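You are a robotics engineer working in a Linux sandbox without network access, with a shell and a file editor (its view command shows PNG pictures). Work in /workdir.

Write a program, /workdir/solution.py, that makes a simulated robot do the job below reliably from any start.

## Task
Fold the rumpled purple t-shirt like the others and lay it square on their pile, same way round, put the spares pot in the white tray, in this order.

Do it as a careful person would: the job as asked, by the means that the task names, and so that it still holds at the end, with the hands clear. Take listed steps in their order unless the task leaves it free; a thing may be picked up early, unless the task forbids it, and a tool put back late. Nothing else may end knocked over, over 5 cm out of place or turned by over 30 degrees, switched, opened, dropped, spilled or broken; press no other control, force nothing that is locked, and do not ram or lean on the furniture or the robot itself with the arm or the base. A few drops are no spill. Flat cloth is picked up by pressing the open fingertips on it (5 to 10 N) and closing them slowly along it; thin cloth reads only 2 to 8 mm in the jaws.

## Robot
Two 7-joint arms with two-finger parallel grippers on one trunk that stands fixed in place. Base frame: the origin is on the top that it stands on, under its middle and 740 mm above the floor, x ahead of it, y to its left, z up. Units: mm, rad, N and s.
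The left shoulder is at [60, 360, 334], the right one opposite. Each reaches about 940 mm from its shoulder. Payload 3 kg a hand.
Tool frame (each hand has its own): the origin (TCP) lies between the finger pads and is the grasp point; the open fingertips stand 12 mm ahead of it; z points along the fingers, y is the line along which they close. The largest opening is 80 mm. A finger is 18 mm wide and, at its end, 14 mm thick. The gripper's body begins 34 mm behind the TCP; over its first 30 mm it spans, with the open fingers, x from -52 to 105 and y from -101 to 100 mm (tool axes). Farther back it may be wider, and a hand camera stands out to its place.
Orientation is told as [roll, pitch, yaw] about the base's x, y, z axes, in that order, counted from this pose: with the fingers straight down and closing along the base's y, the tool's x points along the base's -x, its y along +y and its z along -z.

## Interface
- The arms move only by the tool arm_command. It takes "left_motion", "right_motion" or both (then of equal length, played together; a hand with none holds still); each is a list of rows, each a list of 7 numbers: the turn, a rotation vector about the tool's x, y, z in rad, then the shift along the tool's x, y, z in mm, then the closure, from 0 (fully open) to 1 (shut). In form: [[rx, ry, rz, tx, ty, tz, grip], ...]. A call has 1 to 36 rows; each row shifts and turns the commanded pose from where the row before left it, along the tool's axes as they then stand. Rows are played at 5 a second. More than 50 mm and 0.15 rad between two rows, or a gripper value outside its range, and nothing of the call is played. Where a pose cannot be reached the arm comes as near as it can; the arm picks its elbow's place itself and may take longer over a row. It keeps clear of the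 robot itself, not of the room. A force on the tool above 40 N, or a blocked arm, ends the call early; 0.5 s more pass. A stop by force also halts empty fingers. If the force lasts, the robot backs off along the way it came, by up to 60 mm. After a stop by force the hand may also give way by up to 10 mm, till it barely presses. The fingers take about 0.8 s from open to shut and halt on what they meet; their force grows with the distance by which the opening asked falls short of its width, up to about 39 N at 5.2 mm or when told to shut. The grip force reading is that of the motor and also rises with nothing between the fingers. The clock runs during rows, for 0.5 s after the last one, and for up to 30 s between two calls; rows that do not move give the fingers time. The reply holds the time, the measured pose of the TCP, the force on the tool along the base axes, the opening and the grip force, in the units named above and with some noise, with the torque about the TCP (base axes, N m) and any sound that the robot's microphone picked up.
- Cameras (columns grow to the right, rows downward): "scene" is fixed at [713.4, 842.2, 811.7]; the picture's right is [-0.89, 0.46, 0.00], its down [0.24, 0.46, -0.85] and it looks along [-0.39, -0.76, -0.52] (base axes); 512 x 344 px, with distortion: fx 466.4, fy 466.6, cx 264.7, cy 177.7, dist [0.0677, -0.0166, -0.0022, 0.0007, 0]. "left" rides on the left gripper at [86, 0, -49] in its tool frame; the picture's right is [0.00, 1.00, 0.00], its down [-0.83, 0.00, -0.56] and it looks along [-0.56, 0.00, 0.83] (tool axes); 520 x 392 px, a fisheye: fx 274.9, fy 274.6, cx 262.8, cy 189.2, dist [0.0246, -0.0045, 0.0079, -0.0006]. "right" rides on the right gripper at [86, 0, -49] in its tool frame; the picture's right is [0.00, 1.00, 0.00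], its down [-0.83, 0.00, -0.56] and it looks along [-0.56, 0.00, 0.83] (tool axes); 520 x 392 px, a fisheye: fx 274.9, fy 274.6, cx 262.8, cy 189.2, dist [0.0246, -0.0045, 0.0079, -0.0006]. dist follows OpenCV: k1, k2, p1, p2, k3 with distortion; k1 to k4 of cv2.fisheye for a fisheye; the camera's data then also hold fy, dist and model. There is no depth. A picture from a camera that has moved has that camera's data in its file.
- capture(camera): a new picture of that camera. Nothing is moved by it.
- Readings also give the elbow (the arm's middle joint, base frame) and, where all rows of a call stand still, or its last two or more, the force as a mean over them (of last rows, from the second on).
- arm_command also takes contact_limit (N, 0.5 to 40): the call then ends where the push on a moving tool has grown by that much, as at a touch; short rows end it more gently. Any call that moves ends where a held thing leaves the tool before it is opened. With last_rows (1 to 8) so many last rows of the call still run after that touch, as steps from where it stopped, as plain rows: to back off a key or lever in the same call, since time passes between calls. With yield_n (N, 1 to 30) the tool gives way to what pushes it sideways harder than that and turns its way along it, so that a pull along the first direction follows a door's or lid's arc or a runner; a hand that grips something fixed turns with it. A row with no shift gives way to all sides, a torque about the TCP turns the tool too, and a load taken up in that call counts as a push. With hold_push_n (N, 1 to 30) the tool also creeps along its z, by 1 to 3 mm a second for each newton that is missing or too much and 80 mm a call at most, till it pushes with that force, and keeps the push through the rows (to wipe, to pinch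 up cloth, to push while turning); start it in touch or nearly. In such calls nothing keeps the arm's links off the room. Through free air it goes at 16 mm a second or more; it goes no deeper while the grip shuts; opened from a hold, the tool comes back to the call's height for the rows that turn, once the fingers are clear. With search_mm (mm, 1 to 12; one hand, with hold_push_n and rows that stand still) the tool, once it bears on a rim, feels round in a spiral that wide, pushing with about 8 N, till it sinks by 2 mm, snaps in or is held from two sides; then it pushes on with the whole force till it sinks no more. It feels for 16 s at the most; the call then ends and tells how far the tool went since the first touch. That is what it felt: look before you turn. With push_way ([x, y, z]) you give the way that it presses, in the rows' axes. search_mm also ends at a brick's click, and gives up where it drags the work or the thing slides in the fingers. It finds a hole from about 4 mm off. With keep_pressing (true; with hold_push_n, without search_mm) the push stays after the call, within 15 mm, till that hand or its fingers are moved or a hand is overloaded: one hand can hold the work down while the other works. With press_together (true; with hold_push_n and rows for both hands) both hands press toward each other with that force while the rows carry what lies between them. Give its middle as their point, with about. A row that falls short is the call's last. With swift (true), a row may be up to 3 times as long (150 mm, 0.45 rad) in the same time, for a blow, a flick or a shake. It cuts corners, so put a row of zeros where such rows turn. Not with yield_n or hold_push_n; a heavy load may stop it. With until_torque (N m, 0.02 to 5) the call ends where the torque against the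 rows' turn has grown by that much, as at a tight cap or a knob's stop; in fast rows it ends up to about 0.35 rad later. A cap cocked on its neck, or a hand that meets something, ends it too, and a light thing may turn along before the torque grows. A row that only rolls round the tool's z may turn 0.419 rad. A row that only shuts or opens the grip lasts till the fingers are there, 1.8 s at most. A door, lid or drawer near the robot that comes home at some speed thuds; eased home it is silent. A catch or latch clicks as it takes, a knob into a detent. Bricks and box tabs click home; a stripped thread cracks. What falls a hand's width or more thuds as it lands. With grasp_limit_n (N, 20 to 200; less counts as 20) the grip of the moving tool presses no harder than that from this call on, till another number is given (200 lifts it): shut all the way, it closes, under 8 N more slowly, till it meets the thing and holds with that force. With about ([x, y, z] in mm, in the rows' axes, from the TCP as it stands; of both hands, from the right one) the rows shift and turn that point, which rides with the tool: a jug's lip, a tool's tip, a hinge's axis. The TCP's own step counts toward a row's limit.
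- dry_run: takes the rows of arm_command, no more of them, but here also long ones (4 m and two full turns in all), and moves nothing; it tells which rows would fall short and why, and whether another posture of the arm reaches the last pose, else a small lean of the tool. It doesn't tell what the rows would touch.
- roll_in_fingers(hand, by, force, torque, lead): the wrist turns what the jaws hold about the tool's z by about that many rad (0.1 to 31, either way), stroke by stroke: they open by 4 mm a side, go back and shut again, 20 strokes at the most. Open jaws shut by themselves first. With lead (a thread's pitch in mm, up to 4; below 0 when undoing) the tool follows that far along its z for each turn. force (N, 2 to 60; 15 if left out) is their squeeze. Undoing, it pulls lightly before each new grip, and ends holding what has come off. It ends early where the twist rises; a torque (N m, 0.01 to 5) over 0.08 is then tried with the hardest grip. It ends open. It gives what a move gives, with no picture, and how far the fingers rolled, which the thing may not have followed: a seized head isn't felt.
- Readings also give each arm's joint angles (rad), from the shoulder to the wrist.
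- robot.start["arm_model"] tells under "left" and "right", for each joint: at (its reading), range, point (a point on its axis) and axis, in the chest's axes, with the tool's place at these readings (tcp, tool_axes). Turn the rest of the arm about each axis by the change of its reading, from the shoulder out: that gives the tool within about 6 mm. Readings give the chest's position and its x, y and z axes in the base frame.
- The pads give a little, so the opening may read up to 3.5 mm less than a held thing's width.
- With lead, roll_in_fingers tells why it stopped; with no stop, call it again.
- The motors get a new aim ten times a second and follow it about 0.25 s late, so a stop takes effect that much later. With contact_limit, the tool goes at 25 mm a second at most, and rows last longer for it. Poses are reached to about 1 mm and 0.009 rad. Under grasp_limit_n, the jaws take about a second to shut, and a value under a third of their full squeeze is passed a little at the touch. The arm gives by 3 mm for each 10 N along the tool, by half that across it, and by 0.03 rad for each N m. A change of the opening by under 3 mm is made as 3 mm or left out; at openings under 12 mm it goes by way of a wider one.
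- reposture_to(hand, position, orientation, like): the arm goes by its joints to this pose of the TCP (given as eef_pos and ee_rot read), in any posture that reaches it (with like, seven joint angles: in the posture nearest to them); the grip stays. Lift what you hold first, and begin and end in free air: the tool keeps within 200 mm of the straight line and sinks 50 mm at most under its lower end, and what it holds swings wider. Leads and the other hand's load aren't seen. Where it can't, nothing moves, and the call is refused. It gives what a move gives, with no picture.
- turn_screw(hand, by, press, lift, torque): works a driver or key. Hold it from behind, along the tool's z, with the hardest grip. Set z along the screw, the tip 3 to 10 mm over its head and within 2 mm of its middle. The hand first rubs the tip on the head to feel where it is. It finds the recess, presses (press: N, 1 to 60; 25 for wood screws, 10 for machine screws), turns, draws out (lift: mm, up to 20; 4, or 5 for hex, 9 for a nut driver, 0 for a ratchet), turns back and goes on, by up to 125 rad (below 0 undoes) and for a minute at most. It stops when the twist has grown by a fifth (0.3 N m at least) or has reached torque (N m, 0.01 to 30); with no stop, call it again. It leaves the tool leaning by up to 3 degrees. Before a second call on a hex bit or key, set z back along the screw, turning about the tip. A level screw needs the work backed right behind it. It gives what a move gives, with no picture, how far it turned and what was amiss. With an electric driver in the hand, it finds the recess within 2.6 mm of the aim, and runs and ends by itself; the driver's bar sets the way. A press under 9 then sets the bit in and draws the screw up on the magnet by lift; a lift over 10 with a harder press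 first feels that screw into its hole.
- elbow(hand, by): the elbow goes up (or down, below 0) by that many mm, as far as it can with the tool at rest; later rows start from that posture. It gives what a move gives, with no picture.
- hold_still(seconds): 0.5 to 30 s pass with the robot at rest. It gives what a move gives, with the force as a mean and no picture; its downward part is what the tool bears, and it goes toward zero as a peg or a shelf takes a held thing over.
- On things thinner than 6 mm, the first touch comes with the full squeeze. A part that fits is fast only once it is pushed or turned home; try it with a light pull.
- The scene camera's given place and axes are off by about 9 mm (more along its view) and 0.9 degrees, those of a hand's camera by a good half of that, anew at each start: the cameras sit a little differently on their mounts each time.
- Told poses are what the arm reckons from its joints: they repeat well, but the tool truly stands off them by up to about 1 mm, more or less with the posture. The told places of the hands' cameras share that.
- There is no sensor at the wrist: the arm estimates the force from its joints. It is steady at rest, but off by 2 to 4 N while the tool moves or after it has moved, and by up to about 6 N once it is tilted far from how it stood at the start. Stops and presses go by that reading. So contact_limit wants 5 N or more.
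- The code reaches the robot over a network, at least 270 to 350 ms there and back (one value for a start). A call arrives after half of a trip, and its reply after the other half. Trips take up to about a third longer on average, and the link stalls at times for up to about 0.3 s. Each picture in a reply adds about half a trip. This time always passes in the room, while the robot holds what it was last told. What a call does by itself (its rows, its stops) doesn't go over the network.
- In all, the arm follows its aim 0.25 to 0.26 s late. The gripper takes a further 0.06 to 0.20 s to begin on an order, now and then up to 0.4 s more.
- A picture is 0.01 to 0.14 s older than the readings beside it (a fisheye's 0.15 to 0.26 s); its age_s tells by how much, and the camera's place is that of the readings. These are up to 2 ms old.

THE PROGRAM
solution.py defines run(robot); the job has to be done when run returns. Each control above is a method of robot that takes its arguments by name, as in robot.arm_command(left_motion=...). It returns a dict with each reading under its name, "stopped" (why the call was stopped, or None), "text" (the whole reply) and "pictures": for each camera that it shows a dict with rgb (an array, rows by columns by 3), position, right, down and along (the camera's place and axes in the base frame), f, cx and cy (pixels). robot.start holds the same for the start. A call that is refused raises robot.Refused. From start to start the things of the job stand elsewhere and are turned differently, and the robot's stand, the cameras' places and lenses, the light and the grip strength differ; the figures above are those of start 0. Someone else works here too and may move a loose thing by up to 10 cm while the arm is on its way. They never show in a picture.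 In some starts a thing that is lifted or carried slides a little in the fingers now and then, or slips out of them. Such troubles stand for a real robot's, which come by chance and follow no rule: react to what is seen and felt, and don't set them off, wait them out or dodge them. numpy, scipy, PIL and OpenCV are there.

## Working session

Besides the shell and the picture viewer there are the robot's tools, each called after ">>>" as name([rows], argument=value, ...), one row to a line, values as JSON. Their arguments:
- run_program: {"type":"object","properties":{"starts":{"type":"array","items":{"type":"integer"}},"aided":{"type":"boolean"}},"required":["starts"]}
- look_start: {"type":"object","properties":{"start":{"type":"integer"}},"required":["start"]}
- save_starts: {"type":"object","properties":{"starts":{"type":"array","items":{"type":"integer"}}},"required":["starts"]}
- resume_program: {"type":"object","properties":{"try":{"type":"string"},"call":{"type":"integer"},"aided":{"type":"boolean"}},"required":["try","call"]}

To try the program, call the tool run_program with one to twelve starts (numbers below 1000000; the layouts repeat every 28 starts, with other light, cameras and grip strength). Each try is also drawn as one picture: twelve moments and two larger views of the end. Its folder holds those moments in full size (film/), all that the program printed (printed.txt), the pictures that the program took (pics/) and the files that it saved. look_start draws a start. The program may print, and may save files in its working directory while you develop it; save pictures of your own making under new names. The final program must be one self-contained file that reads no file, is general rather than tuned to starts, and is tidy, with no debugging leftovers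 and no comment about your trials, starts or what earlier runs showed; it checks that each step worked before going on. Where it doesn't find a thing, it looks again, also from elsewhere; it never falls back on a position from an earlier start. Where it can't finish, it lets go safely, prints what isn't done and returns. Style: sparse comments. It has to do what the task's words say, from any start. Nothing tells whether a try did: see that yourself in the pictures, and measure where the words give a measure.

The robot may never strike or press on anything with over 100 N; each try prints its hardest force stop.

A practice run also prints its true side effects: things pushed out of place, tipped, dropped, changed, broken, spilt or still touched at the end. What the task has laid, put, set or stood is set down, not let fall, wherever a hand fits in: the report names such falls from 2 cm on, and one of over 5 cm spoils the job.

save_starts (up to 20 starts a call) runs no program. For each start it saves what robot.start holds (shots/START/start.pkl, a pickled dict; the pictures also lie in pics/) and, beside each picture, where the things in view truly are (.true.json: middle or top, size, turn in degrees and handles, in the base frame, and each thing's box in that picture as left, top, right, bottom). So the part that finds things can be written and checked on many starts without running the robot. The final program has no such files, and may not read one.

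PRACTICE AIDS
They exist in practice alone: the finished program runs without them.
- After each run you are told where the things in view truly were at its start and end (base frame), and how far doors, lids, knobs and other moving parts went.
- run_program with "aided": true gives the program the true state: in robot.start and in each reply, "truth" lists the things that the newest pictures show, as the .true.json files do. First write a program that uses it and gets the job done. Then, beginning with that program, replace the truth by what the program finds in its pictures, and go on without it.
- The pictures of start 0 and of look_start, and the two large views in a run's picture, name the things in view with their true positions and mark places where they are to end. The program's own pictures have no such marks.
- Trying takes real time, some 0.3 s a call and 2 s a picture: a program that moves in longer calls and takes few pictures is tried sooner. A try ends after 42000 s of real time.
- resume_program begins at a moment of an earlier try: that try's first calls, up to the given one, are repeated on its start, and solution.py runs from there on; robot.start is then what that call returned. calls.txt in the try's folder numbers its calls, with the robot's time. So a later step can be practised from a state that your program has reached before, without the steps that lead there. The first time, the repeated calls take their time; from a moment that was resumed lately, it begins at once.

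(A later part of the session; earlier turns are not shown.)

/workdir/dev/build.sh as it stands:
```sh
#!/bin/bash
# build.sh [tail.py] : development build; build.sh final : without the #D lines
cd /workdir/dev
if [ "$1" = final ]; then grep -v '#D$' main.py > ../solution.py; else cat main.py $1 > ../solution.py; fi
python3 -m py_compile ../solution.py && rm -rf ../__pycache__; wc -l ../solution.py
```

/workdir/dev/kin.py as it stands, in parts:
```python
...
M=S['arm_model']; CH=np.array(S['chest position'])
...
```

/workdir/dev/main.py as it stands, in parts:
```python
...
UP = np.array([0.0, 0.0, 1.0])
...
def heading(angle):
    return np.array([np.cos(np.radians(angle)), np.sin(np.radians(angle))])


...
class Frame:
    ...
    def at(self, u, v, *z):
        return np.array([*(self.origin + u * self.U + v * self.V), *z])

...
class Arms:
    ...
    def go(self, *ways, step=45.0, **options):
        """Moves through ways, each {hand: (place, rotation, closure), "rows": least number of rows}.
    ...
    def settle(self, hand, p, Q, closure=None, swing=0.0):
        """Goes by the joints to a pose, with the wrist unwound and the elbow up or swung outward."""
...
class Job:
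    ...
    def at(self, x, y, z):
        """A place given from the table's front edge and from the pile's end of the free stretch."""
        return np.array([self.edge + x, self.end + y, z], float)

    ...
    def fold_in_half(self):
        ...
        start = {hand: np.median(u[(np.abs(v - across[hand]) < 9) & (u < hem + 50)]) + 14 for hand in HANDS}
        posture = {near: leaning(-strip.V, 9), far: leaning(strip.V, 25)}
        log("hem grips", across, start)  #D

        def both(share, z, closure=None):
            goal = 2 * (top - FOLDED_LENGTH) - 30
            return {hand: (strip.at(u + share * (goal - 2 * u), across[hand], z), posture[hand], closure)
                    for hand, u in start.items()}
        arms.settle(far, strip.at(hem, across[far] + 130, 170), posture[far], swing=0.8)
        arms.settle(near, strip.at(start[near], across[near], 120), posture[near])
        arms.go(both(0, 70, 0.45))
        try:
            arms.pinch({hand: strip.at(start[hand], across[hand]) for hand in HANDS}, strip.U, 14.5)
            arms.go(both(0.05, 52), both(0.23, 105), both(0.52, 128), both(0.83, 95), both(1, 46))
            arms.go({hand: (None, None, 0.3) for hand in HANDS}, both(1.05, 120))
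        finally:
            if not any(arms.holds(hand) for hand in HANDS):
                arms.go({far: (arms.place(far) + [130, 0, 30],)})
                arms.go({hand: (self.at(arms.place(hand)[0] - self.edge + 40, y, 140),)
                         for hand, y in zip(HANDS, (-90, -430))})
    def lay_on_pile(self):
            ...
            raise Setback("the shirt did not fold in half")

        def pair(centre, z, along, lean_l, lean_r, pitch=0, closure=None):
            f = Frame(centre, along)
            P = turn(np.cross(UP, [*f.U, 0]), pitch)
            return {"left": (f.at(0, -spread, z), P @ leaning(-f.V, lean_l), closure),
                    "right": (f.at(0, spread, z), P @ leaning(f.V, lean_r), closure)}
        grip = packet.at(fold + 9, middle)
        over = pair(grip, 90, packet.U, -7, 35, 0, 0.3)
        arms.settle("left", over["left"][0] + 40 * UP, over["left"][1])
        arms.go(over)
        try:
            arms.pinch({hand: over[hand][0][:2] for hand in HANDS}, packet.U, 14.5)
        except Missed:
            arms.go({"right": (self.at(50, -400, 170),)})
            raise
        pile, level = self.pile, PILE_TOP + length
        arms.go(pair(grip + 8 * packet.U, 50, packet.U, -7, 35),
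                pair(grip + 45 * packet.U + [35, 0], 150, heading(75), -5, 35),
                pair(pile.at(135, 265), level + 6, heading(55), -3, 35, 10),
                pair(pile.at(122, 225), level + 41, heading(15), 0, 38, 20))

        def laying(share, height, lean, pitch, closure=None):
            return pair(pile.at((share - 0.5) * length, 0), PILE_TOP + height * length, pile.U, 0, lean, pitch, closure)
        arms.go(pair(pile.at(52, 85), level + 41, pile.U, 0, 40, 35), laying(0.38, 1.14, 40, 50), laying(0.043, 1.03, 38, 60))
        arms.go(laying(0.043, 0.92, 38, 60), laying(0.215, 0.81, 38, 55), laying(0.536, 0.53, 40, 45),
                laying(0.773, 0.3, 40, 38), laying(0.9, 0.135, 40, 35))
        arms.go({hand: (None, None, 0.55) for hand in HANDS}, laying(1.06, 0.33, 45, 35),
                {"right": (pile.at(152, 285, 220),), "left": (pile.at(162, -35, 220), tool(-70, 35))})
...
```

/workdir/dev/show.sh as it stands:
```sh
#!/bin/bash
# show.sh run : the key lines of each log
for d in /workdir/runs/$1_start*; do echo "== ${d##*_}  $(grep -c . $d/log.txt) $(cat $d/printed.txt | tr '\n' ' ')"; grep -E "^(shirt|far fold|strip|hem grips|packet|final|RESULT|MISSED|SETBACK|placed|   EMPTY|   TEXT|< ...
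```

```bash
cd /workdir; cat dev/fk3.py; wc -l dev/fake.py dev/kin.py; ls runs | tail -20
```

```text
"""Kinematic replay with stubbed perception; prints the worst clearances for each step."""
import sys,os,types,warnings,inspect,glob,re,collections; warnings.simplefilter('ignore')
from fake import *
from fk2 import pic
import cv2
os.chdir('/tmp')
SRC=open('/workdir/dev/main.py').read()
def module():
    M=types.ModuleType('m'); exec(SRC,M.__dict__); M.log=lambda *a:None; return M
def outlines():
    if os.path.exists('/tmp/outl.pkl'): return pickle.load(open('/tmp/outl.pkl','rb'))
    M=module(); O=collections.defaultdict(list)
    for r in sorted(glob.glob('/workdir/runs/0[2-9]?_*/log.txt')):
        t=open(r).read()
        if 'STEP fold_in_half' not in t or not t.count('look left') or r<'/workdir/runs/026': continue
        m=np.array(eval(re.search(r"mount (.*)",t)[1])['left']); e,end=map(float,re.search(r"survey edge (\S+) .* end (\S+)",t).groups())
        F=sorted(glob.glob(r[:-7]+'pics/*_left.png'))[1:]; step=None; k=0
        for l in t.split('\n'):
            if l.startswith('STEP'): step=l[5:]
            if 'look left' in l:
                p=pic(F[k][14:]); k+=1
                if step in('take_sleeve','fold_far_side','fold_in_half','lay_on_pile') and p['position'][2]>400 and p['position'][1]<end-50:
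                    O[step].append(M.find_shirt(M.remounted(p,m),end+15,8)-[e,end])
    if not O['lay_on_pile']: O['lay_on_pile'].append(M.find_shirt(pic('018_start3/pics/054_left'),385,12)-[471,388])
    pickle.dump(dict(O),open('/tmp/outl.pkl','wb')); return O
class Rob(Fake):
    def note(s):
        for k,v in s.margins().items():
            kk=(s.step,':'.join(k.split(':')[:(1 if k.startswith('arms') else 2)]))
            if v<s.worst.get(kk,(1e9,))[0]: s.worst[kk]=(v,k,s.n)
    def arm_command(s,left_motion=None,right_motion=None,**kw):
        mo={h:m for h,m in(('left',left_motion),('right',right_motion)) if m}; s.n+=1
        for i in range(len(list(mo.values())[0])):
            for h,m in mo.items():
                p,R=s.cmd[h]; r=np.array(m[i]); s.cmd[h]=p+R@r[3:6],R@Rot.from_rotvec(r[:3]).as_matrix(); s.g[h]=r[6]
                assert np.linalg.norm(r[3:6])<=50 and np.linalg.norm(r[:3])<=.15,(h,i,r)
                s.q[h]=ik(h,p+R@r[3:6]/2,R@Rot.from_rotvec(r[:3]/2).as_matrix(),s.q[h],3)[0]
                s.q[h],e,er=ik(h,*s.cmd[h],s.q[h],15)
                if e>3 or er>.02:
                    kk=(s.step,h[0]+':reach'); s.worst[kk]=min(s.worst.get(kk,(0,)),(-max(e,er*100),h[0]+':reach',s.n))
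            s.note()
        s.say(mo); return s.reply()
    def say(s,hs,w=''):
        if V and re.search(V,s.step): print(s.n,s.step,w,' '.join('%s %s q%s'%(h[0],s.cmd[h][0].round().astype(int).tolist(),s.q[h].round(1).tolist()) for h in hs).replace(', ',','))
    def reposture_to(s,hand,position,orientation,like):
        p,Q=np.array(position),orient(*orientation); rg=np.array(kin.M[hand]['range']); like=np.clip(like,rg[:,0]+.05,rg[:,1]-.05)
        q=ik(hand,p,Q,like,200)[0]
        for _ in range(12):
            n=null(hand,q); q,e,er=ik(hand,p,Q,q+n*np.clip(n@(like-q),-.2,.2),50)
        q=ik(hand,p,Q,q+null(hand,q)*np.random.uniform(-.12,.12),50)[0]
        q0=s.q[hand]; s.n+=1
        if e>3: s.worst[(s.step,hand[0]+':reach')]=(-e,'settle',s.n)
        for t in np.linspace(0,1,12): s.q[hand]=q0+(q-q0)*t; s.note()
        s.cmd[hand]=p,Q; s.say([hand],'settle'); return s.reply()
    def elbow(s,hand,by):
        z=lambda q:fk(hand,q)[2][3][2]*np.sign(by); z0=z(s.q[hand]); s.n+=1
        for _ in range(80):
            n=null(hand,s.q[hand]); c=[ik(hand,*s.cmd[hand],s.q[hand]+k*n,20) for k in(-.06,.06)]
            q=max([x[0] for x in c if x[1]<2] or [s.q[hand]],key=z)
            if z(q)<z(s.q[hand])+.05 or z(q)-z0>abs(by): break
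            s.q[hand]=q; s.note()
        s.say([hand],'elbow'); return s.reply()
def null(h,q):
    a,R,pts,ax=fk(h,q); return np.linalg.svd(np.vstack([np.cross(ax,a-pts).T/300,ax.T]))[2][-1]
def one(n,seed):
    M=module(); f=Rob(n); f.worst={}; f.step='survey'; rng=np.random.default_rng(seed*100+n); O=outlines(); T=f.start['truth'][0]
    py=185 if f.B else 485; job=M.Job(f); pile=M.Frame((278,py-1),(1,0)); edge=rng.uniform(467,474); jit=rng.uniform(-8,8,2)
    def log(*a):
        if a[0]=='STEP': f.step=a[1]
    M.log=log; M.Arms.look=lambda s,h:{'position':np.zeros(3)}; M.remounted=lambda p,m:p; M.calibrate=lambda p:np.zeros(6)
    M.find_heart=lambda p:np.array([293.,py-2]); M.find_pile=lambda p,t=0:(pile,220,183); M.find_edge=lambda p:np.array([[edge,0,0]]); M.find_tray=lambda p,n=None:None
    M.find_pot=lambda p:np.array([200.,py-97-rng.choice([480,600])])
    def shirt(p,y,z=4):
        if f.step in O: return O[f.step][(seed+n)%len(O[f.step])]+[job.edge,job.end]+jit
    M.find_shirt=shirt; cuff=M.find_cuff; c=np.array(T['own_corners'][3][:2]); i=M.heading(M.bearing(np.array(T['centre'][:2])-c)-4)
    M.find_cuff=lambda o:[(c-9*i,i)]*2 if f.step=='hang' else cuff(o)
    M.lowest_ray=lambda p:None; low=[rng.uniform(-15,40),rng.uniform(-25,40),-508]; M.crossing=lambda l:(job.arms.place('left')+low,1); M.find_tip=lambda p,t:t+[0,-22,rng.uniform(-8,8)]
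    try: job.survey(); job.fold_shirt(); f.step='check'; job.check_pile()
    except M.Setback as e: print(n,'SETBACK',f.step,e)
    return f.B,f.worst
V=os.environ.get('V')
if __name__=='__main__':
    from multiprocessing import Pool
    outlines(); ns=list(map(int,sys.argv[1:])) or range(28); W={}
    for n,(B,w) in zip(ns,Pool(1 if V else 2).starmap(one,[(n,int(os.environ.get('SEED',0))) for n in ns])):
        for (st,k),(v,name,c) in w.items():
            if v<W.get((B,st,k),(1e9,))[0]: W[B,st,k]=(v,name,c,n)
    for B in (False,True):
        for st in dict.fromkeys(k[1] for k in W):
            t=' '.join('%s=%.0f(s%d c%d)'%(x[1],x[0],x[3],x[2]) for (b,s_,k),x in W.items() if b==B and s_==st and x[0]<(5 if 'table' in k or 'pile' in k or ':j' in k else 60 if 'arms' in k else 35 if 'side' in k else 20))
            if t: print('AB'[B],st,t)
  63 dev/fake.py
  41 dev/kin.py
 104 total
022_start27
022_start4
022_start7
023_start13
024_start14
024_start16
024_start21
024_start3
025_start14
025_start16
025_start21
025_start3
026_start14
026_start16
026_start21
026_start25
026_start3
026_start4
027_start14
027_start4
```

```bash
cd /workdir/dev; python3 - <<'E'
s=open('main.py').read()
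s=s.replace("""        arms.settle(far, strip.at(hem, across[far] + 130, 170), posture[far], swing=0.8)
        arms.settle(near, strip.at(start[near], across[near], 120), posture[near])
""","""        arms.settle(near, strip.at(start[near], across[near], 120), posture[near])
        arms.settle(far, strip.at(hem, across[far] + 130, 170), posture[far], swing=0.8)
""")
open('main.py','w').write(s)
E
python3 fk3.py; V='fold_in_half|lay_on_pile' python3 fk3.py 3
```

```text
A survey r:back=-26(s3 c1) r:side=10(s9 c1)
A lay_diagonal l:back=9(s3 c17)
A spread l:back=15(s20 c23)
A fold_far_side l:table:cam=-6(s25 c33)
A fold_in_half l:table:cam=5(s26 c42) arms:W2-W=44(s11 c44) r:j7=4(s25 c42)
A lay_on_pile l:back=-3(s3 c55) l:j4=4(s3 c54)
B fold_far_side l:pile:h0=5(s7 c33) r:j4=4(s22 c35)
B fold_in_half arms:box-box=48(s19 c43) r:table:cam=5(s4 c42)
A survey r:back=-26(s3 c1)
A lay_diagonal l:back=9(s3 c17)
A fold_far_side l:table:cam=5(s3 c33)
A fold_in_half l:table:cam=5(s3 c42) arms:W2-W=47(s3 c44) r:j7=4(s3 c42)
A lay_on_pile l:back=-2(s3 c55) l:j4=4(s3 c54)
```

```bash
cd /workdir; ls runs/020*; grep -n -E "^  [lr] " runs/020_start*/log.txt | tail -50 | cut -c1-220; cat dev/fake.py
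```

```text
calls.txt
film
film.png
log.txt
pics
printed.txt
solution.py
"""Kinematic stand-in for the robot: replays a program's motions and prints clearances."""
import pickle,json,sys,numpy as np
import kin
from kin import fk,ik,Rot,euler,orient
def spheres(h,q):
    p,R,pts,ax=fk(h,q); S,U,E,W,J=pts[1],pts[2],pts[3],pts[5],pts[6]
    a5=ax[4]*np.sign(ax[4]@(W-E)); F=W-384*a5
    o={'U':(U,62),'Um':((S+U)/2,62),'E':(E,68),'F':(F,60),'Fm':((F+W)/2,55),'W':(W,62),'W2':(W-90*a5,65),'J':(J,52),'J2':(J-R[:,2]*50,48),'fl':(p-R[:,2]*130,46)}
    for k,y in enumerate((-75,-35,0,35,75)): o['h%d'%k]=(p+R@[0,y,-60],27)
    o['box']=(p+R@[-36,0,-55],18); o['cam']=(p+R@[88,0,-50],18)
    return o
class Fake:
    class Refused(Exception): pass
    def __init__(s,n,typeB=None):
        s.start=pickle.load(open(f'/workdir/shots/{n}/start.pkl','rb'))
        s.start['truth']=json.load(open(f'/workdir/shots/{n}/pics/000_scene.true.json'))['things']
        s.B=s.start['truth'][0]['centre'][1]<-60
        s.q={h:np.array(s.start[h+'_joint angles']) for h in ('left','right')}
        s.cmd={h:(np.array(s.start[h+'_eef_pos']),orient(*s.start[h+'_ee_rot'])) for h in s.q}
        s.g={h:0 for h in s.q}; s.t=0; s.n=0
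    def margins(s):
        m={}; sp={h:spheres(h,s.q[h]) for h in s.q}; py=185 if s.B else 485
        def put(k,v):
            m[k]=min(m.get(k,1e9),v)
        for h,o in sp.items():
            by=360 if h=='left' else -360
            for k,(c,r) in o.items():
                put(h[0]+':back',c[0]-r+200); put(h[0]+':side',c[1]-r+(845 if s.B else 545))
                put(h[0]+':table:'+k,np.hypot(max(0,c[0]-471),max(0,c[2],-30-c[2]))-r)
                put(h[0]+':pile:'+k,np.linalg.norm(np.maximum(0,[abs(c[0]-273)-118,abs(c[1]-py)-98,c[2]-42]))-r)
                put(h[0]+':post:'+k,np.hypot(c[0],c[1])-r-(62 if c[2]<160 else 25))
                if k not in('U','Um','E','F','Fm','W2'): put(h[0]+':own:'+k,np.linalg.norm([c[0]-60,c[1]-by,max(0,c[2]-400)])-r-75)
                if h=='left':
                    for k2,(c2,r2) in sp['right'].items(): put('arms:'+k+'-'+k2,np.linalg.norm(c-c2)-r-r2)
            rg=np.array(kin.M[h]['range'])
            for j in range(7): put(h[0]+':j%d'%(j+1),min(s.q[h][j]-rg[j,0],rg[j,1]-s.q[h][j])*200)
        return m
    def reply(s):
        r={'clock':round(s.t,1),'stopped':None,'text':'','pictures':{}}
        for h in s.q:
            p,R,pts,_=fk(h,s.q[h]); r.update({h+'_eef_pos':p.round(1).tolist(),h+'_ee_rot':euler(R).tolist(),h+'_force':[0,0,0],h+'_width':max(3,80*(1-s.g[h])),h+'_joint angles':s.q[h].tolist(),h+'_elbow':pts[3].tolist()})
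        return r
    def arm_command(s,left_motion=None,right_motion=None,**kw):
        mo={h:m for h,m in(('left',left_motion),('right',right_motion)) if m}; n=len(list(mo.values())[0]); worst={}; s.n+=1
        for i in range(n):
            for h,m in mo.items():
                p,R=s.cmd[h]; r=np.array(m[i]); s.cmd[h]=p+R@r[3:6],R@Rot.from_rotvec(r[:3]).as_matrix(); s.g[h]=r[6]
                lim=3 if kw.get('swift') else 1
                assert np.linalg.norm(r[3:6])<=50*lim and np.linalg.norm(r[:3])<=.15*lim,(h,i,r)
                s.q[h],e,er=ik(h,*s.cmd[h],s.q[h],15); worst[h[0]+':reach']=min(worst.get(h[0]+':reach',99),99 if e<3 and er<.02 else -max(e,er*100))
            for k,v in s.margins().items(): worst[k]=min(worst.get(k,1e9),v)
        s.t+=n*.2+.8
        grp={}
        for k,v in worst.items():
            kk=':'.join(k.split(':')[:(1 if k.startswith('arms') else 2)])
            if v<(8 if 'table' in k or 'pile' in k else 45 if 'arms' in k else 25) and v<grp.get(kk,(0,1e9))[1]: grp[kk]=(k,v)
        print(s.n,'t=%.0f'%s.t,' '.join('%s %s'%(h[0],s.cmd[h][0].round().astype(int).tolist()) for h in mo),' '.join('%s=%.0f'%x for x in grp.values()))
        return s.reply()
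    def hold_still(s,seconds): s.t+=seconds; return s.reply()
    def capture(s,camera):
        s.n+=1; s.t+=.4; t=dict(s.start['truth'][0]); t.update(s.script.pop(0) if s.script else {})
        return {'pictures':{camera:s.start['pictures'][camera]},'truth':[t]}
    script=[]
```

```bash
cd /workdir/dev; V='lay_on_pile|fold_in_half' python3 fk3.py 3 2>&1 | head -50; tail -30 ../runs/020*/log.txt | cut -c1-220; python3 -c "
import kin,numpy as np
print(np.round(kin.M['left']['range'],2).tolist()); print(np.round(kin.M['right']['range'],2).tolist())"
```

```text
38 fold_in_half settle l [400,164,341] q[0.3,-0.1,0.1,2.2,0.2,1.7,0.4]
39 fold_in_half settle r [220,-15,120] q[1.2,-0.0,-0.1,2.8,-0.4,0.4,1.7]
40 fold_in_half settle l [466,-63,170] q[0.1,0.7,0.8,1.7,-0.2,1.3,-2.4]
41 fold_in_half  l [341,-27,70] q[0.0,0.6,0.8,2.2,-0.2,0.9,-2.3] r [220,-15,70] q[1.2,0.2,-0.1,2.8,-0.6,0.2,1.9]
42 fold_in_half  l [341,-27,14] q[0.1,0.7,0.7,2.2,-0.3,0.8,-2.3] r [220,-15,14] q[1.4,0.4,-0.3,2.7,-0.8,0.1,2.1]
43 fold_in_half  l [403,294,46] q[-0.6,0.4,0.7,2.6,-0.4,0.8,-2.9] r [286,327,46] q[1.2,0.9,0.1,1.4,-0.3,0.8,1.7]
44 fold_in_half  l [406,310,120] q[-0.7,0.1,0.8,2.6,-0.1,0.9,-3.1] r [290,344,120] q[1.2,0.8,0.1,1.4,-0.3,0.9,1.6]
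45 fold_in_half  l [536,310,150] q[-0.6,0.4,0.7,2.1,-0.3,1.2,-3.0]
46 fold_in_half  l [576,297,140] q[-0.5,0.5,0.7,2.0,-0.4,1.2,-2.9] r [330,-43,140] q[0.9,-0.0,-0.1,2.7,-0.4,0.4,1.4]
47 lay_on_pile settle r [518,-13,170] q[0.5,0.5,-0.0,1.7,0.4,1.4,-2.6]
48 lay_on_pile settle l [387,483,311] q[-0.2,-0.2,-0.0,2.3,-0.2,1.6,-0.2]
49 lay_on_pile  l [387,483,311] q[-0.2,-0.2,-0.0,2.3,-0.2,1.6,-0.2]
50 lay_on_pile settle l [400,227,341] q[0.4,-0.2,-0.1,2.2,0.1,1.7,0.3]
51 lay_on_pile settle l [260,170,130] q[-0.0,-0.5,1.0,3.0,0.8,0.7,0.0]
52 lay_on_pile  l [260,170,90] q[-0.2,-0.2,1.1,3.0,0.7,0.4,0.0] r [399,143,90] q[0.7,0.7,0.1,1.7,0.5,1.1,-2.4]
53 lay_on_pile  l [260,170,14] q[0.3,0.3,0.2,2.9,-0.6,0.0,0.9] r [399,143,14] q[0.8,0.8,0.1,1.7,0.5,1.0,-2.5]
54 lay_on_pile  l [382,327,310] q[-1.8,1.2,2.1,2.5,-0.6,1.7,-0.5] r [418,191,310] q[0.8,0.3,0.0,1.8,0.8,1.1,-1.3]
55 lay_on_pile  l [174,555,276] q[-2.3,1.3,1.9,2.6,-0.8,2.5,-1.1] r [174,413,276] q[1.0,0.7,0.3,1.5,1.3,0.9,-0.8]
56 lay_on_pile  l [369,555,72] q[-1.9,1.5,1.4,2.3,-1.3,2.0,-1.1] r [369,413,72] q[1.0,1.2,0.1,1.0,1.1,0.8,-1.0]
57 lay_on_pile  l [440,519,220] q[-1.6,1.3,1.7,2.1,-1.0,2.1,-0.7] r [430,199,220] q[0.7,0.5,0.1,1.9,1.2,0.9,-1.3]
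A survey r:back=-26(s3 c1)
A lay_diagonal l:back=8(s3 c17)
A fold_far_side l:table:cam=5(s3 c33)
A fold_in_half l:table:cam=5(s3 c42) arms:W2-W=44(s3 c44) r:j7=4(s3 c42)
A lay_on_pile l:back=-2(s3 c55) l:j4=5(s3 c54)
  right n=14 t=141.2 real=49.2 pos=[417.5, 192.1, 306.9] rot=[0.437, -0.609, 1.569] F=[1.3, 0.2, -1.1] w=6.1 q=[0.8, 0.3, 0.1, 1.8, 0.8, 1.1, -1.3] el=[184.0, -233.0, 608.0] off=8.2 stop=None
   TEXT []
  capture scene real=4.4
       [[410.0, 227.0, 134.0], [399.0, 304.0, 131.0], [395.0, 238.0, 150.0], [392.0, 297.0, 139.0]] neck [374.0, 276.0, 75.0] open 0.08 top 317.0
  left n=9 t=144.7 real=35.7 pos=[174.0, 555.6, 279.7] rot=[-1.046, -0.003, -1.568] F=[1.5, -1.2, -0.3] w=6.8 q=[0.3, -0.5, -0.8, 2.7, -0.6, 1.9, -1.7] el=[-28.0, 449.0, 636.0] off=1.1 stop=None
  right n=9 t=144.7 real=35.7 pos=[175.6, 414.7, 280.0] rot=[1.147, -0.311, 0.969] F=[3.3, 0.1, -1.0] w=5.7 q=[1.0, 0.7, 0.4, 1.5, 1.2, 0.9, -0.7] el=[176.0, -125.0, 529.0] off=0.8 stop=None
  capture scene real=4.9
       [[171.0, 450.0, 108.0], [174.0, 526.0, 107.0], [162.0, 465.0, 128.0], [171.0, 511.0, 112.0]] neck [156.0, 500.0, 55.0] open 0.08 top 288.0
  capture left real=5.4
       [[171.0, 450.0, 108.0], [172.0, 527.0, 107.0], [162.0, 465.0, 128.0], [170.0, 511.0, 112.0]] neck [150.0, 501.0, 55.0] open 0.08 top 288.0
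  capture right real=5.5
       [[165.0, 451.0, 108.0], [158.0, 526.0, 106.0], [153.0, 465.0, 128.0], [158.0, 511.0, 112.0]] neck [129.0, 501.0, 56.0] open 0.08 top 288.0
  left n=10 t=149.0 real=37.9 pos=[375.1, 555.6, 71.8] rot=[-0.618, -0.002, -1.568] F=[-0.4, 1.5, 0.0] w=6.8 q=[0.4, 0.4, -0.8, 2.4, 0.1, 1.0, -2.1] el=[258.0, 344.0, 593.0] off=0.3 stop=None
  right n=10 t=149.0 real=37.9 pos=[375.3, 414.2, 73.0] rot=[0.742, -0.553, 1.117] F=[0.8, -0.4, 0.3] w=5.7 q=[1.0, 1.2, 0.2, 1.0, 1.0, 0.8, -1.0] el=[226.0, -81.0, 370.0] off=1.0 stop=None
  capture scene real=4.1
       [[227.0, 440.0, 45.0], [236.0, 530.0, 49.0], [226.0, 465.0, 60.0], [230.0, 509.0, 43.0]] neck [156.0, 504.0, 37.0] open 0.3 top 82.0
  capture left real=5.8
       [[227.0, 440.0, 45.0], [236.0, 530.0, 49.0], [226.0, 465.0, 60.0], [230.0, 509.0, 43.0]] neck [156.0, 504.0, 37.0] open 0.3 top 82.0
  capture right real=6.4
       [[227.0, 440.0, 45.0], [236.0, 530.0, 49.0], [226.0, 465.0, 60.0], [230.0, 509.0, 43.0]] neck [156.0, 504.0, 37.0] open 0.3 top 82.0
  left n=9 t=153.4 real=22.2 pos=[439.6, 519.7, 220.3] rot=[-0.583, 0.201, -1.283] F=[0.7, 0.1, -0.2] w=35.7 q=[0.6, 0.2, -0.9, 2.2, -0.1, 1.4, -1.5] el=[180.0, 358.0, 638.0] off=0.6 stop=None
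  right n=9 t=153.4 real=22.2 pos=[429.5, 200.1, 219.9] rot=[0.782, -0.618, 1.044] F=[3.0, -1.5, -2.0] w=35.7 q=[0.6, 0.5, 0.2, 1.9, 1.2, 0.9, -1.3] el=[220.0, -219.0, 581.0] off=0.5 stop=None
  settle right t=155.8 real=1.5 pos=[560.4, 19.8, 170.3] q=[-0.2, 0.7, 0.7, 1.8, 0.6, 1.1, -2.2]
  settle left t=158.8 real=2.0 pos=[393.4, 485.2, 311.4] q=[-0.5, -0.2, 0.3, 2.3, -0.1, 1.6, -0.3]
  capture left real=0.9
       [[226.0, 441.0, 45.0], [236.0, 530.0, 49.0], [224.0, 466.0, 60.0], [230.0, 509.0, 43.0]] neck [155.0, 505.0, 36.0] open 0.31 top 77.0
  capture right real=0.7
       [[226.0, 441.0, 45.0], [236.0, 530.0, 49.0], [224.0, 466.0, 60.0], [230.0, 509.0, 43.0]] neck [155.0, 505.0, 36.0] open 0.31 top 77.0
  capture scene real=0.5
       [[226.0, 441.0, 45.0], [236.0, 530.0, 49.0], [224.0, 466.0, 60.0], [230.0, 509.0, 43.0]] neck [155.0, 505.0, 36.0] open 0.31 top 77.0
[[-2.86, 2.86], [-1.73, 1.73], [-2.86, 2.86], [0.1, 3.04], [-2.86, 2.86], [-0.58, 3.12], [-3.65, 2.08]]
[[-2.86, 2.86], [-1.73, 1.73], [-2.86, 2.86], [0.1, 3.04], [-2.86, 2.86], [-0.58, 3.12], [-3.65, 2.08]]
```

```bash
cd /workdir/dev; python3 - <<'E'
s=open('main.py').read()
s=s.replace("""        over = pair(grip, 90, packet.U, -7, 35, 0, 0.3)
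        arms.settle("left", over["left"][0] + 40 * UP, over["left"][1])
        arms.go(over)
""","""        over = pair(grip, 80, packet.U, -14, 35, 0, 0.3)
        arms.settle("left", over["left"][0] + [40, 0, 60], over["left"][1])
        arms.go(over)
""")
s=s.replace("""        arms.go(pair(grip + 8 * packet.U, 50, packet.U, -7, 35),
                pair(grip + 45 * packet.U + [35, 0], 150, heading(75), -5, 35),
                pair(pile.at(135, 265), level + 6, heading(55), -3, 35, 10),
""","""        arms.go(pair(grip + 8 * packet.U, 50, packet.U, -14, 35),
                pair(grip + 45 * packet.U + [40, 0], 150, heading(75), -14, 35),
                pair(pile.at(135, 265), level + 6, heading(55), -10, 35, 10),
""")
open('main.py','w').write(s)
E
V='lay_on_pile' python3 fk3.py 3 2>&1 | head -50; python3 fk3.py | grep lay_on
```

```text
47 lay_on_pile settle r [518,-13,170] q[0.5,0.5,0.0,1.7,0.4,1.4,-2.6]
48 lay_on_pile settle l [387,483,311] q[-0.2,-0.2,-0.0,2.3,-0.2,1.6,-0.2]
49 lay_on_pile  l [387,483,311] q[-0.2,-0.2,-0.0,2.3,-0.2,1.6,-0.2]
50 lay_on_pile settle l [400,227,341] q[0.3,-0.2,-0.0,2.2,0.2,1.7,0.3]
51 lay_on_pile settle l [300,170,140] q[0.7,-0.2,-0.1,2.9,0.1,0.7,0.3]
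52 lay_on_pile  l [260,170,80] q[0.8,-0.1,-0.0,3.0,0.3,0.5,0.3] r [399,143,80] q[0.7,0.7,0.2,1.7,0.5,1.1,-2.4]
53 lay_on_pile  l [260,170,14] q[0.7,0.2,0.1,2.9,0.5,0.2,0.1] r [399,143,14] q[0.7,0.9,0.2,1.7,0.5,1.0,-2.4]
54 lay_on_pile  l [382,327,310] q[0.7,-0.6,-0.6,2.6,-0.2,1.4,-1.0] r [418,191,310] q[0.8,0.3,0.1,1.8,0.8,1.1,-1.3]
55 lay_on_pile  l [174,555,276] q[0.4,-0.6,-0.9,2.7,-0.7,2.0,-1.6] r [174,413,276] q[1.0,0.7,0.3,1.5,1.2,0.9,-0.8]
56 lay_on_pile  l [369,555,72] q[0.5,0.5,-0.9,2.4,0.2,1.0,-2.2] r [369,413,72] q[1.0,1.2,0.2,1.0,1.0,0.8,-1.0]
57 lay_on_pile  l [440,519,220] q[0.8,0.2,-1.2,2.2,0.0,1.4,-1.6] r [430,199,220] q[0.7,0.5,0.2,1.9,1.2,0.9,-1.3]
A survey r:back=-26(s3 c1)
A lay_diagonal l:back=9(s3 c17)
A spread l:back=16(s3 c23)
A fold_far_side l:table:cam=5(s3 c33)
A fold_in_half l:table:cam=5(s3 c42) arms:W2-W=44(s3 c44) r:j7=4(s3 c42)
A lay_on_pile arms:J-box=53(s3 c54)
A lay_on_pile arms:J-box=53(s16 c54)
B lay_on_pile arms:J-box=53(s24 c54)
```

```bash
cd /workdir; dev/build.sh
```

```text
972 ../solution.py
```

>>> run_program(starts=[3,14,21,25,4,16], aided=true)

```text
start 3: the program ran to its end; ended at 174 s after 63 calls; force stops 0; side effects: none; picture: runs/028_start3/film.png
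truly, at the start (base frame, mm): purple t-shirt middle [279.0, 13.0, 22.0], its own corners (two of the hem, then the upper outer ends) [[334.0, 13.0, 3.0], [273.0, 9.0, 2.0], [275.0, 83.0, 1.0], [270.0, -110.0, 2.0]], the middle of its top edge [222.0, 0.0, 2.0], 22% lying open; spares pot middle [64.0, -194.0, 17.0], turned -101.0 degrees; order tray top [256.0, -355.0, 4.0], turned 148.0 degrees; white tray middle [256.0, -355.0, 11.0], turned 148.0 degrees
truly, at the end (base frame, mm): purple t-shirt middle [332.0, 233.0, 14.0], its own corners (two of the hem, then the upper outer ends) [[392.0, 319.0, 13.0], [331.0, 335.0, 13.0], [392.0, 265.0, 5.0], [294.0, 286.0, 9.0]], the middle of its top edge [338.0, 344.0, 2.0], 26% lying open; spares pot middle [64.0, -194.0, 17.0], turned -101.0 degrees; order tray top [256.0, -355.0, 4.0], turned 148.0 degrees; white tray middle [256.0, -355.0, 11.0], turned 148.0 degrees; folded purple t-shirt middle [275.0, 485.0, 31.0], turned 91.0 degrees; folded purple t-shirt middle [265.0, 481.0, 10.0], turned 89.0 degrees

start 14: the program ran to its end; ended at 137 s after 51 calls; force stops 0; side effects: none; picture: runs/028_start14/film.png
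truly, at the start (base frame, mm): purple t-shirt middle [300.0, -230.0, 22.0], its own corners (two of the hem, then the upper outer ends) [[355.0, -222.0, 3.0], [295.0, -234.0, 2.0], [286.0, -161.0, 1.0], [310.0, -352.0, 2.0]], the middle of its top edge [246.0, -251.0, 2.0], 22% lying open; spares pot middle [153.0, -620.0, 17.0], turned 41.0 degrees; order tray top [336.0, -552.0, 4.0], turned 117.0 degrees; white tray middle [336.0, -552.0, 11.0], turned 117.0 degrees
truly, at the end (base frame, mm): purple t-shirt middle [333.0, -141.0, 9.0], its own corners (two of the hem, then the upper outer ends) [[355.0, -350.0, 19.0], [267.0, -364.0, 8.0], [403.0, -30.0, 10.0], [289.0, -30.0, 24.0]], the middle of its top edge [365.0, 42.0, 2.0], 50% lying open; spares pot middle [153.0, -620.0, 17.0], turned 41.0 degrees; order tray top [336.0, -552.0, 4.0], turned 117.0 degrees; folded purple t-shirt middle [275.0, 185.0, 31.0], turned 91.0 degrees; folded purple t-shirt middle [265.0, 181.0, 10.0], turned 89.0 degrees; white tray middle [336.0, -552.0, 11.0], turned 117.0 degrees

start 21: the program ran to its end; ended at 165 s after 62 calls; force stops 0; side effects: none; picture: runs/028_start21/film.png
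truly, at the start (base frame, mm): purple t-shirt middle [277.0, 157.0, 22.0], its own corners (two of the hem, then the upper outer ends) [[322.0, 189.0, 3.0], [274.0, 150.0, 2.0], [233.0, 211.0, 1.0], [343.0, 53.0, 2.0]], the middle of its top edge [239.0, 113.0, 2.0], 22% lying open; spares pot middle [104.0, -213.0, 17.0], turned 63.0 degrees; order tray top [321.0, -135.0, 4.0], turned 125.0 degrees; white tray middle [321.0, -135.0, 11.0], turned 125.0 degrees
truly, at the end (base frame, mm): purple t-shirt middle [346.0, 251.0, 12.0], its own corners (two of the hem, then the upper outer ends) [[419.0, 345.0, 11.0], [350.0, 356.0, 12.0], [398.0, 285.0, 4.0], [300.0, 294.0, 15.0]], the middle of its top edge [362.0, 360.0, 2.0], 27% lying open; spares pot middle [104.0, -213.0, 17.0], turned 63.0 degrees; order tray top [321.0, -135.0, 4.0], turned 125.0 degrees; folded purple t-shirt middle [275.0, 485.0, 31.0], turned 91.0 degrees; folded purple t-shirt middle [265.0, 481.0, 10.0], turned 89.0 degrees

start 25: the program ran to its end; ended at 251 s after 106 calls; force stops 0; side effects: none; picture: runs/028_start25/film.png
truly, at the start (base frame, mm): purple t-shirt middle [225.0, 71.0, 22.0], its own corners (two of the hem, then the upper outer ends) [[275.0, 96.0, 3.0], [221.0, 65.0, 2.0], [190.0, 132.0, 1.0], [272.0, -42.0, 2.0]], the middle of its top edge [180.0, 35.0, 2.0], 22% lying open; spares pot middle [48.0, -115.0, 17.0], turned -36.0 degrees; order tray top [289.0, -287.0, 4.0], turned 112.0 degrees; white tray middle [289.0, -287.0, 11.0], turned 112.0 degrees
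truly, at the end (base frame, mm): purple t-shirt middle [281.0, 488.0, 54.0], its own corners (two of the hem, then the upper outer ends) [[213.0, 406.0, 51.0], [209.0, 533.0, 43.0], [220.0, 451.0, 59.0], [222.0, 505.0, 47.0]], the middle of its top edge [153.0, 507.0, 32.0], 32% lying open; spares pot middle [290.0, -290.0, 21.0], turned -36.0 degrees; order tray top [289.0, -287.0, 4.0], turned 112.0 degrees; white tray middle [289.0, -287.0, 11.0], turned 112.0 degrees; folded purple t-shirt middle [265.0, 481.0, 10.0], turned 89.0 degrees

start 4: the program ran to its end; ended at 97 s after 39 calls; force stops 1, the hardest at 55 N; side effects: order tee is still touched; picture: runs/028_start4/film.png
truly, at the start (base frame, mm): purple t-shirt middle [252.0, -136.0, 22.0], its own corners (two of the hem, then the upper outer ends) [[303.0, -112.0, 3.0], [248.0, -142.0, 2.0], [219.0, -74.0, 1.0], [297.0, -250.0, 2.0]], the middle of its top edge [207.0, -171.0, 2.0], 22% lying open; spares pot middle [251.0, -412.0, 17.0], turned -67.0 degrees; order tray top [132.0, -645.0, 4.0], turned 135.0 degrees; white tray middle [132.0, -645.0, 11.0], turned 135.0 degrees
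truly, at the end (base frame, mm): purple t-shirt middle [342.0, -137.0, 2.0], its own corners (two of the hem, then the upper outer ends) [[408.0, -376.0, 12.0], [248.0, -347.0, 11.0], [393.0, -25.0, 10.0], [482.0, -70.0, -98.0]], the middle of its top edge [343.0, 54.0, 2.0], 63% lying open; spares pot middle [251.0, -412.0, 17.0], turned -67.0 degrees; order tray top [132.0, -645.0, 4.0], turned 135.0 degrees; folded purple t-shirt middle [265.0, 181.0, 10.0], turned 89.0 degrees; folded purple t-shirt middle [275.0, 185.0, 31.0], turned 91.0 degrees; white tray middle [132.0, -645.0, 11.0], turned 135.0 degrees

start 16: the program ran to its end; ended at 178 s after 63 calls; force stops 0; side effects: none; picture: runs/028_start16/film.png
truly, at the start (base frame, mm): purple t-shirt middle [277.0, 143.0, 22.0], its own corners (two of the hem, then the upper outer ends) [[330.0, 159.0, 3.0], [272.0, 138.0, 2.0], [253.0, 209.0, 1.0], [304.0, 23.0, 2.0]], the middle of its top edge [226.0, 115.0, 2.0], 22% lying open; spares pot middle [86.0, -82.0, 17.0], turned -57.0 degrees; order tray top [394.0, -273.0, 4.0], turned 95.0 degrees; white tray middle [394.0, -273.0, 11.0], turned 95.0 degrees
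truly, at the end (base frame, mm): purple t-shirt middle [338.0, 239.0, 12.0], its own corners (two of the hem, then the upper outer ends) [[388.0, 311.0, 25.0], [324.0, 336.0, 22.0], [394.0, 275.0, 4.0], [299.0, 296.0, 9.0]], the middle of its top edge [344.0, 356.0, 2.0], 28% lying open; spares pot middle [86.0, -82.0, 17.0], turned -57.0 degrees; order tray top [394.0, -273.0, 4.0], turned 95.0 degrees; white tray middle [394.0, -273.0, 11.0], turned 95.0 degrees; folded purple t-shirt middle [275.0, 485.0, 31.0], turned 91.0 degrees; folded purple t-shirt middle [265.0, 481.0, 10.0], turned 89.0 degrees
```

```bash
cd /workdir; dev/show.sh 028
```

```text
== start14  102 
shirt neck [373.3, 60.1] hem [425.0, -394.0] diag 457.1 axis 77.6 near v [-86, -88, -87, -84, -83, -97, -100]
far fold 86.4 release -106.9 -37.4
   TEXT out of reach ['right hand out of reach, approached as far as the arm can: row 4 (row 4: joint 4 at its end (1 is at the shoulder); short by 25.0 mm and 0.0 rad)']
<run_path>.Blocked: a move ended early (out of reach)
== start16  120 
shirt neck [348.0, 361.0] hem [417.0, -81.0] diag 447.3 axis 80.0 near v [-72, -82, -81, -78, -78, -84, -91]
far fold 99.1 release -91.6 -15.0
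strip [297.8, -6.3] 81.0 hem -46.5 -59.8 top 373.5 sides [(-76, 80), (-87, 89), (-86, 90), (-86, 89), (-85, 88), (-91, 94), (-97, 97)]
hem grips {'right': (-62.6), 'left': (60.6)} {'left': (-26.7), 'right': (-34.9)}
   TEXT stopped in row 3 (left hand): the arm was blocked (arm near the other arm); the commanded pose is now the measured one ['stops so far: 1', 'stopped in row 3 (left hand): the arm was 
<run_path>.Blocked: a move ended early (stopped in row 3 (left hand): the arm was blocked (arm near the other arm); the commanded pose is now the measured one)
== start21  118 
shirt neck [368.3, 375.2] hem [418.0, -67.0] diag 445.0 axis 77.5 near v [-79, -85, -84, -82, -79, -89, -93]
far fold 94.6 release -100.7 -18.9
strip [299.0, 4.8] 79.0 hem -45.5 -59.8 top 379.1 sides [(-82, 86), (-89, 89), (-87, 90), (-86, 88), (-83, 91), (-90, 93), (-94, 92)]
hem grips {'right': (-64.3), 'left': (62.3)} {'left': (-24.5), 'right': (-44.4)}
   TEXT stopped in row 1 (left hand): the arm was blocked (arm near the other arm); the commanded pose is now the measured one ['stops so far: 1', 'stopped in row 1 (left hand): the arm was 
<run_path>.Blocked: a move ended early (stopped in row 1 (left hand): the arm was blocked (arm near the other arm); the commanded pose is now the measured one)
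== start25  172 
shirt neck [348.0, 359.4] hem [421.0, -76.0] diag 441.5 axis 80.7 near v [-84, -88, -85, -79, -76, -82, -81]
far fold 104.0 release -100.5 -11.2
strip [300.1, -12.6] 80.5 hem -40.6 -60.1 top 377.6 sides [(-90, 88), (-95, 97), (-92, 97), (-88, 96), (-88, 93), (-95, 95), (-94, 94)]
hem grips {'right': (-70.5), 'left': (68.5)} {'left': (-24.6), 'right': (-41.8)}
packet [344.3, 239.0] fold -102.0 -105.1 length 227.5 sides [(-98, 97), (-96, 95), (-95, 94), (-96, 93), (-97, 92), (-95, 91)]
final [275.6, 487.1] [1.0, -0.0] 233.7 210.1 from [279.2, 483.4]
RESULT True
   TEXT stopped in row 6 (right hand): the force on the tool changed by as much as was asked; the commanded pose now lies on the row's line, as far along as the tool got ["stopped in row 6 (
placed at [289.4, -289.9, 28.9]
== start3  120 
shirt neck [340.1, 359.1] hem [407.0, -76.0] diag 440.2 axis 79.9 near v [-68, -76, -75, -70, -64, -79, -84]
far fold 104.0 release -103.3 -10.5
strip [291.0, -2.2] 80.2 hem -49.1 -60.0 top 366.9 sides [(-76, 83), (-84, 84), (-83, 86), (-80, 88), (-74, 88), (-91, 93), (-96, 95)]
hem grips {'right': (-59.5), 'left': (57.5)} {'left': (-35.2), 'right': (-40.0)}
   TEXT stopped in row 3 (left hand): the arm was blocked (arm near the other arm); the commanded pose is now the measured one ['stops so far: 1', 'stopped in row 3 (left hand): the arm was 
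<run_path>.Blocked: a move ended early (stopped in row 3 (left hand): the arm was blocked (arm near the other arm); the commanded pose is now the measured one)
== start4  83 
   TEXT stopped in row 3 (right hand): the force on the tool passed its limit at 55 N (the readings are from after the stop); the commanded pose is now the measured one ['stops so far: 1, th
<run_path>.Blocked: a move ended early (stopped in row 3 (right hand): the force on the tool passed its limit at 55 N (the readings are from after the stop); the commanded pose is now the me
```

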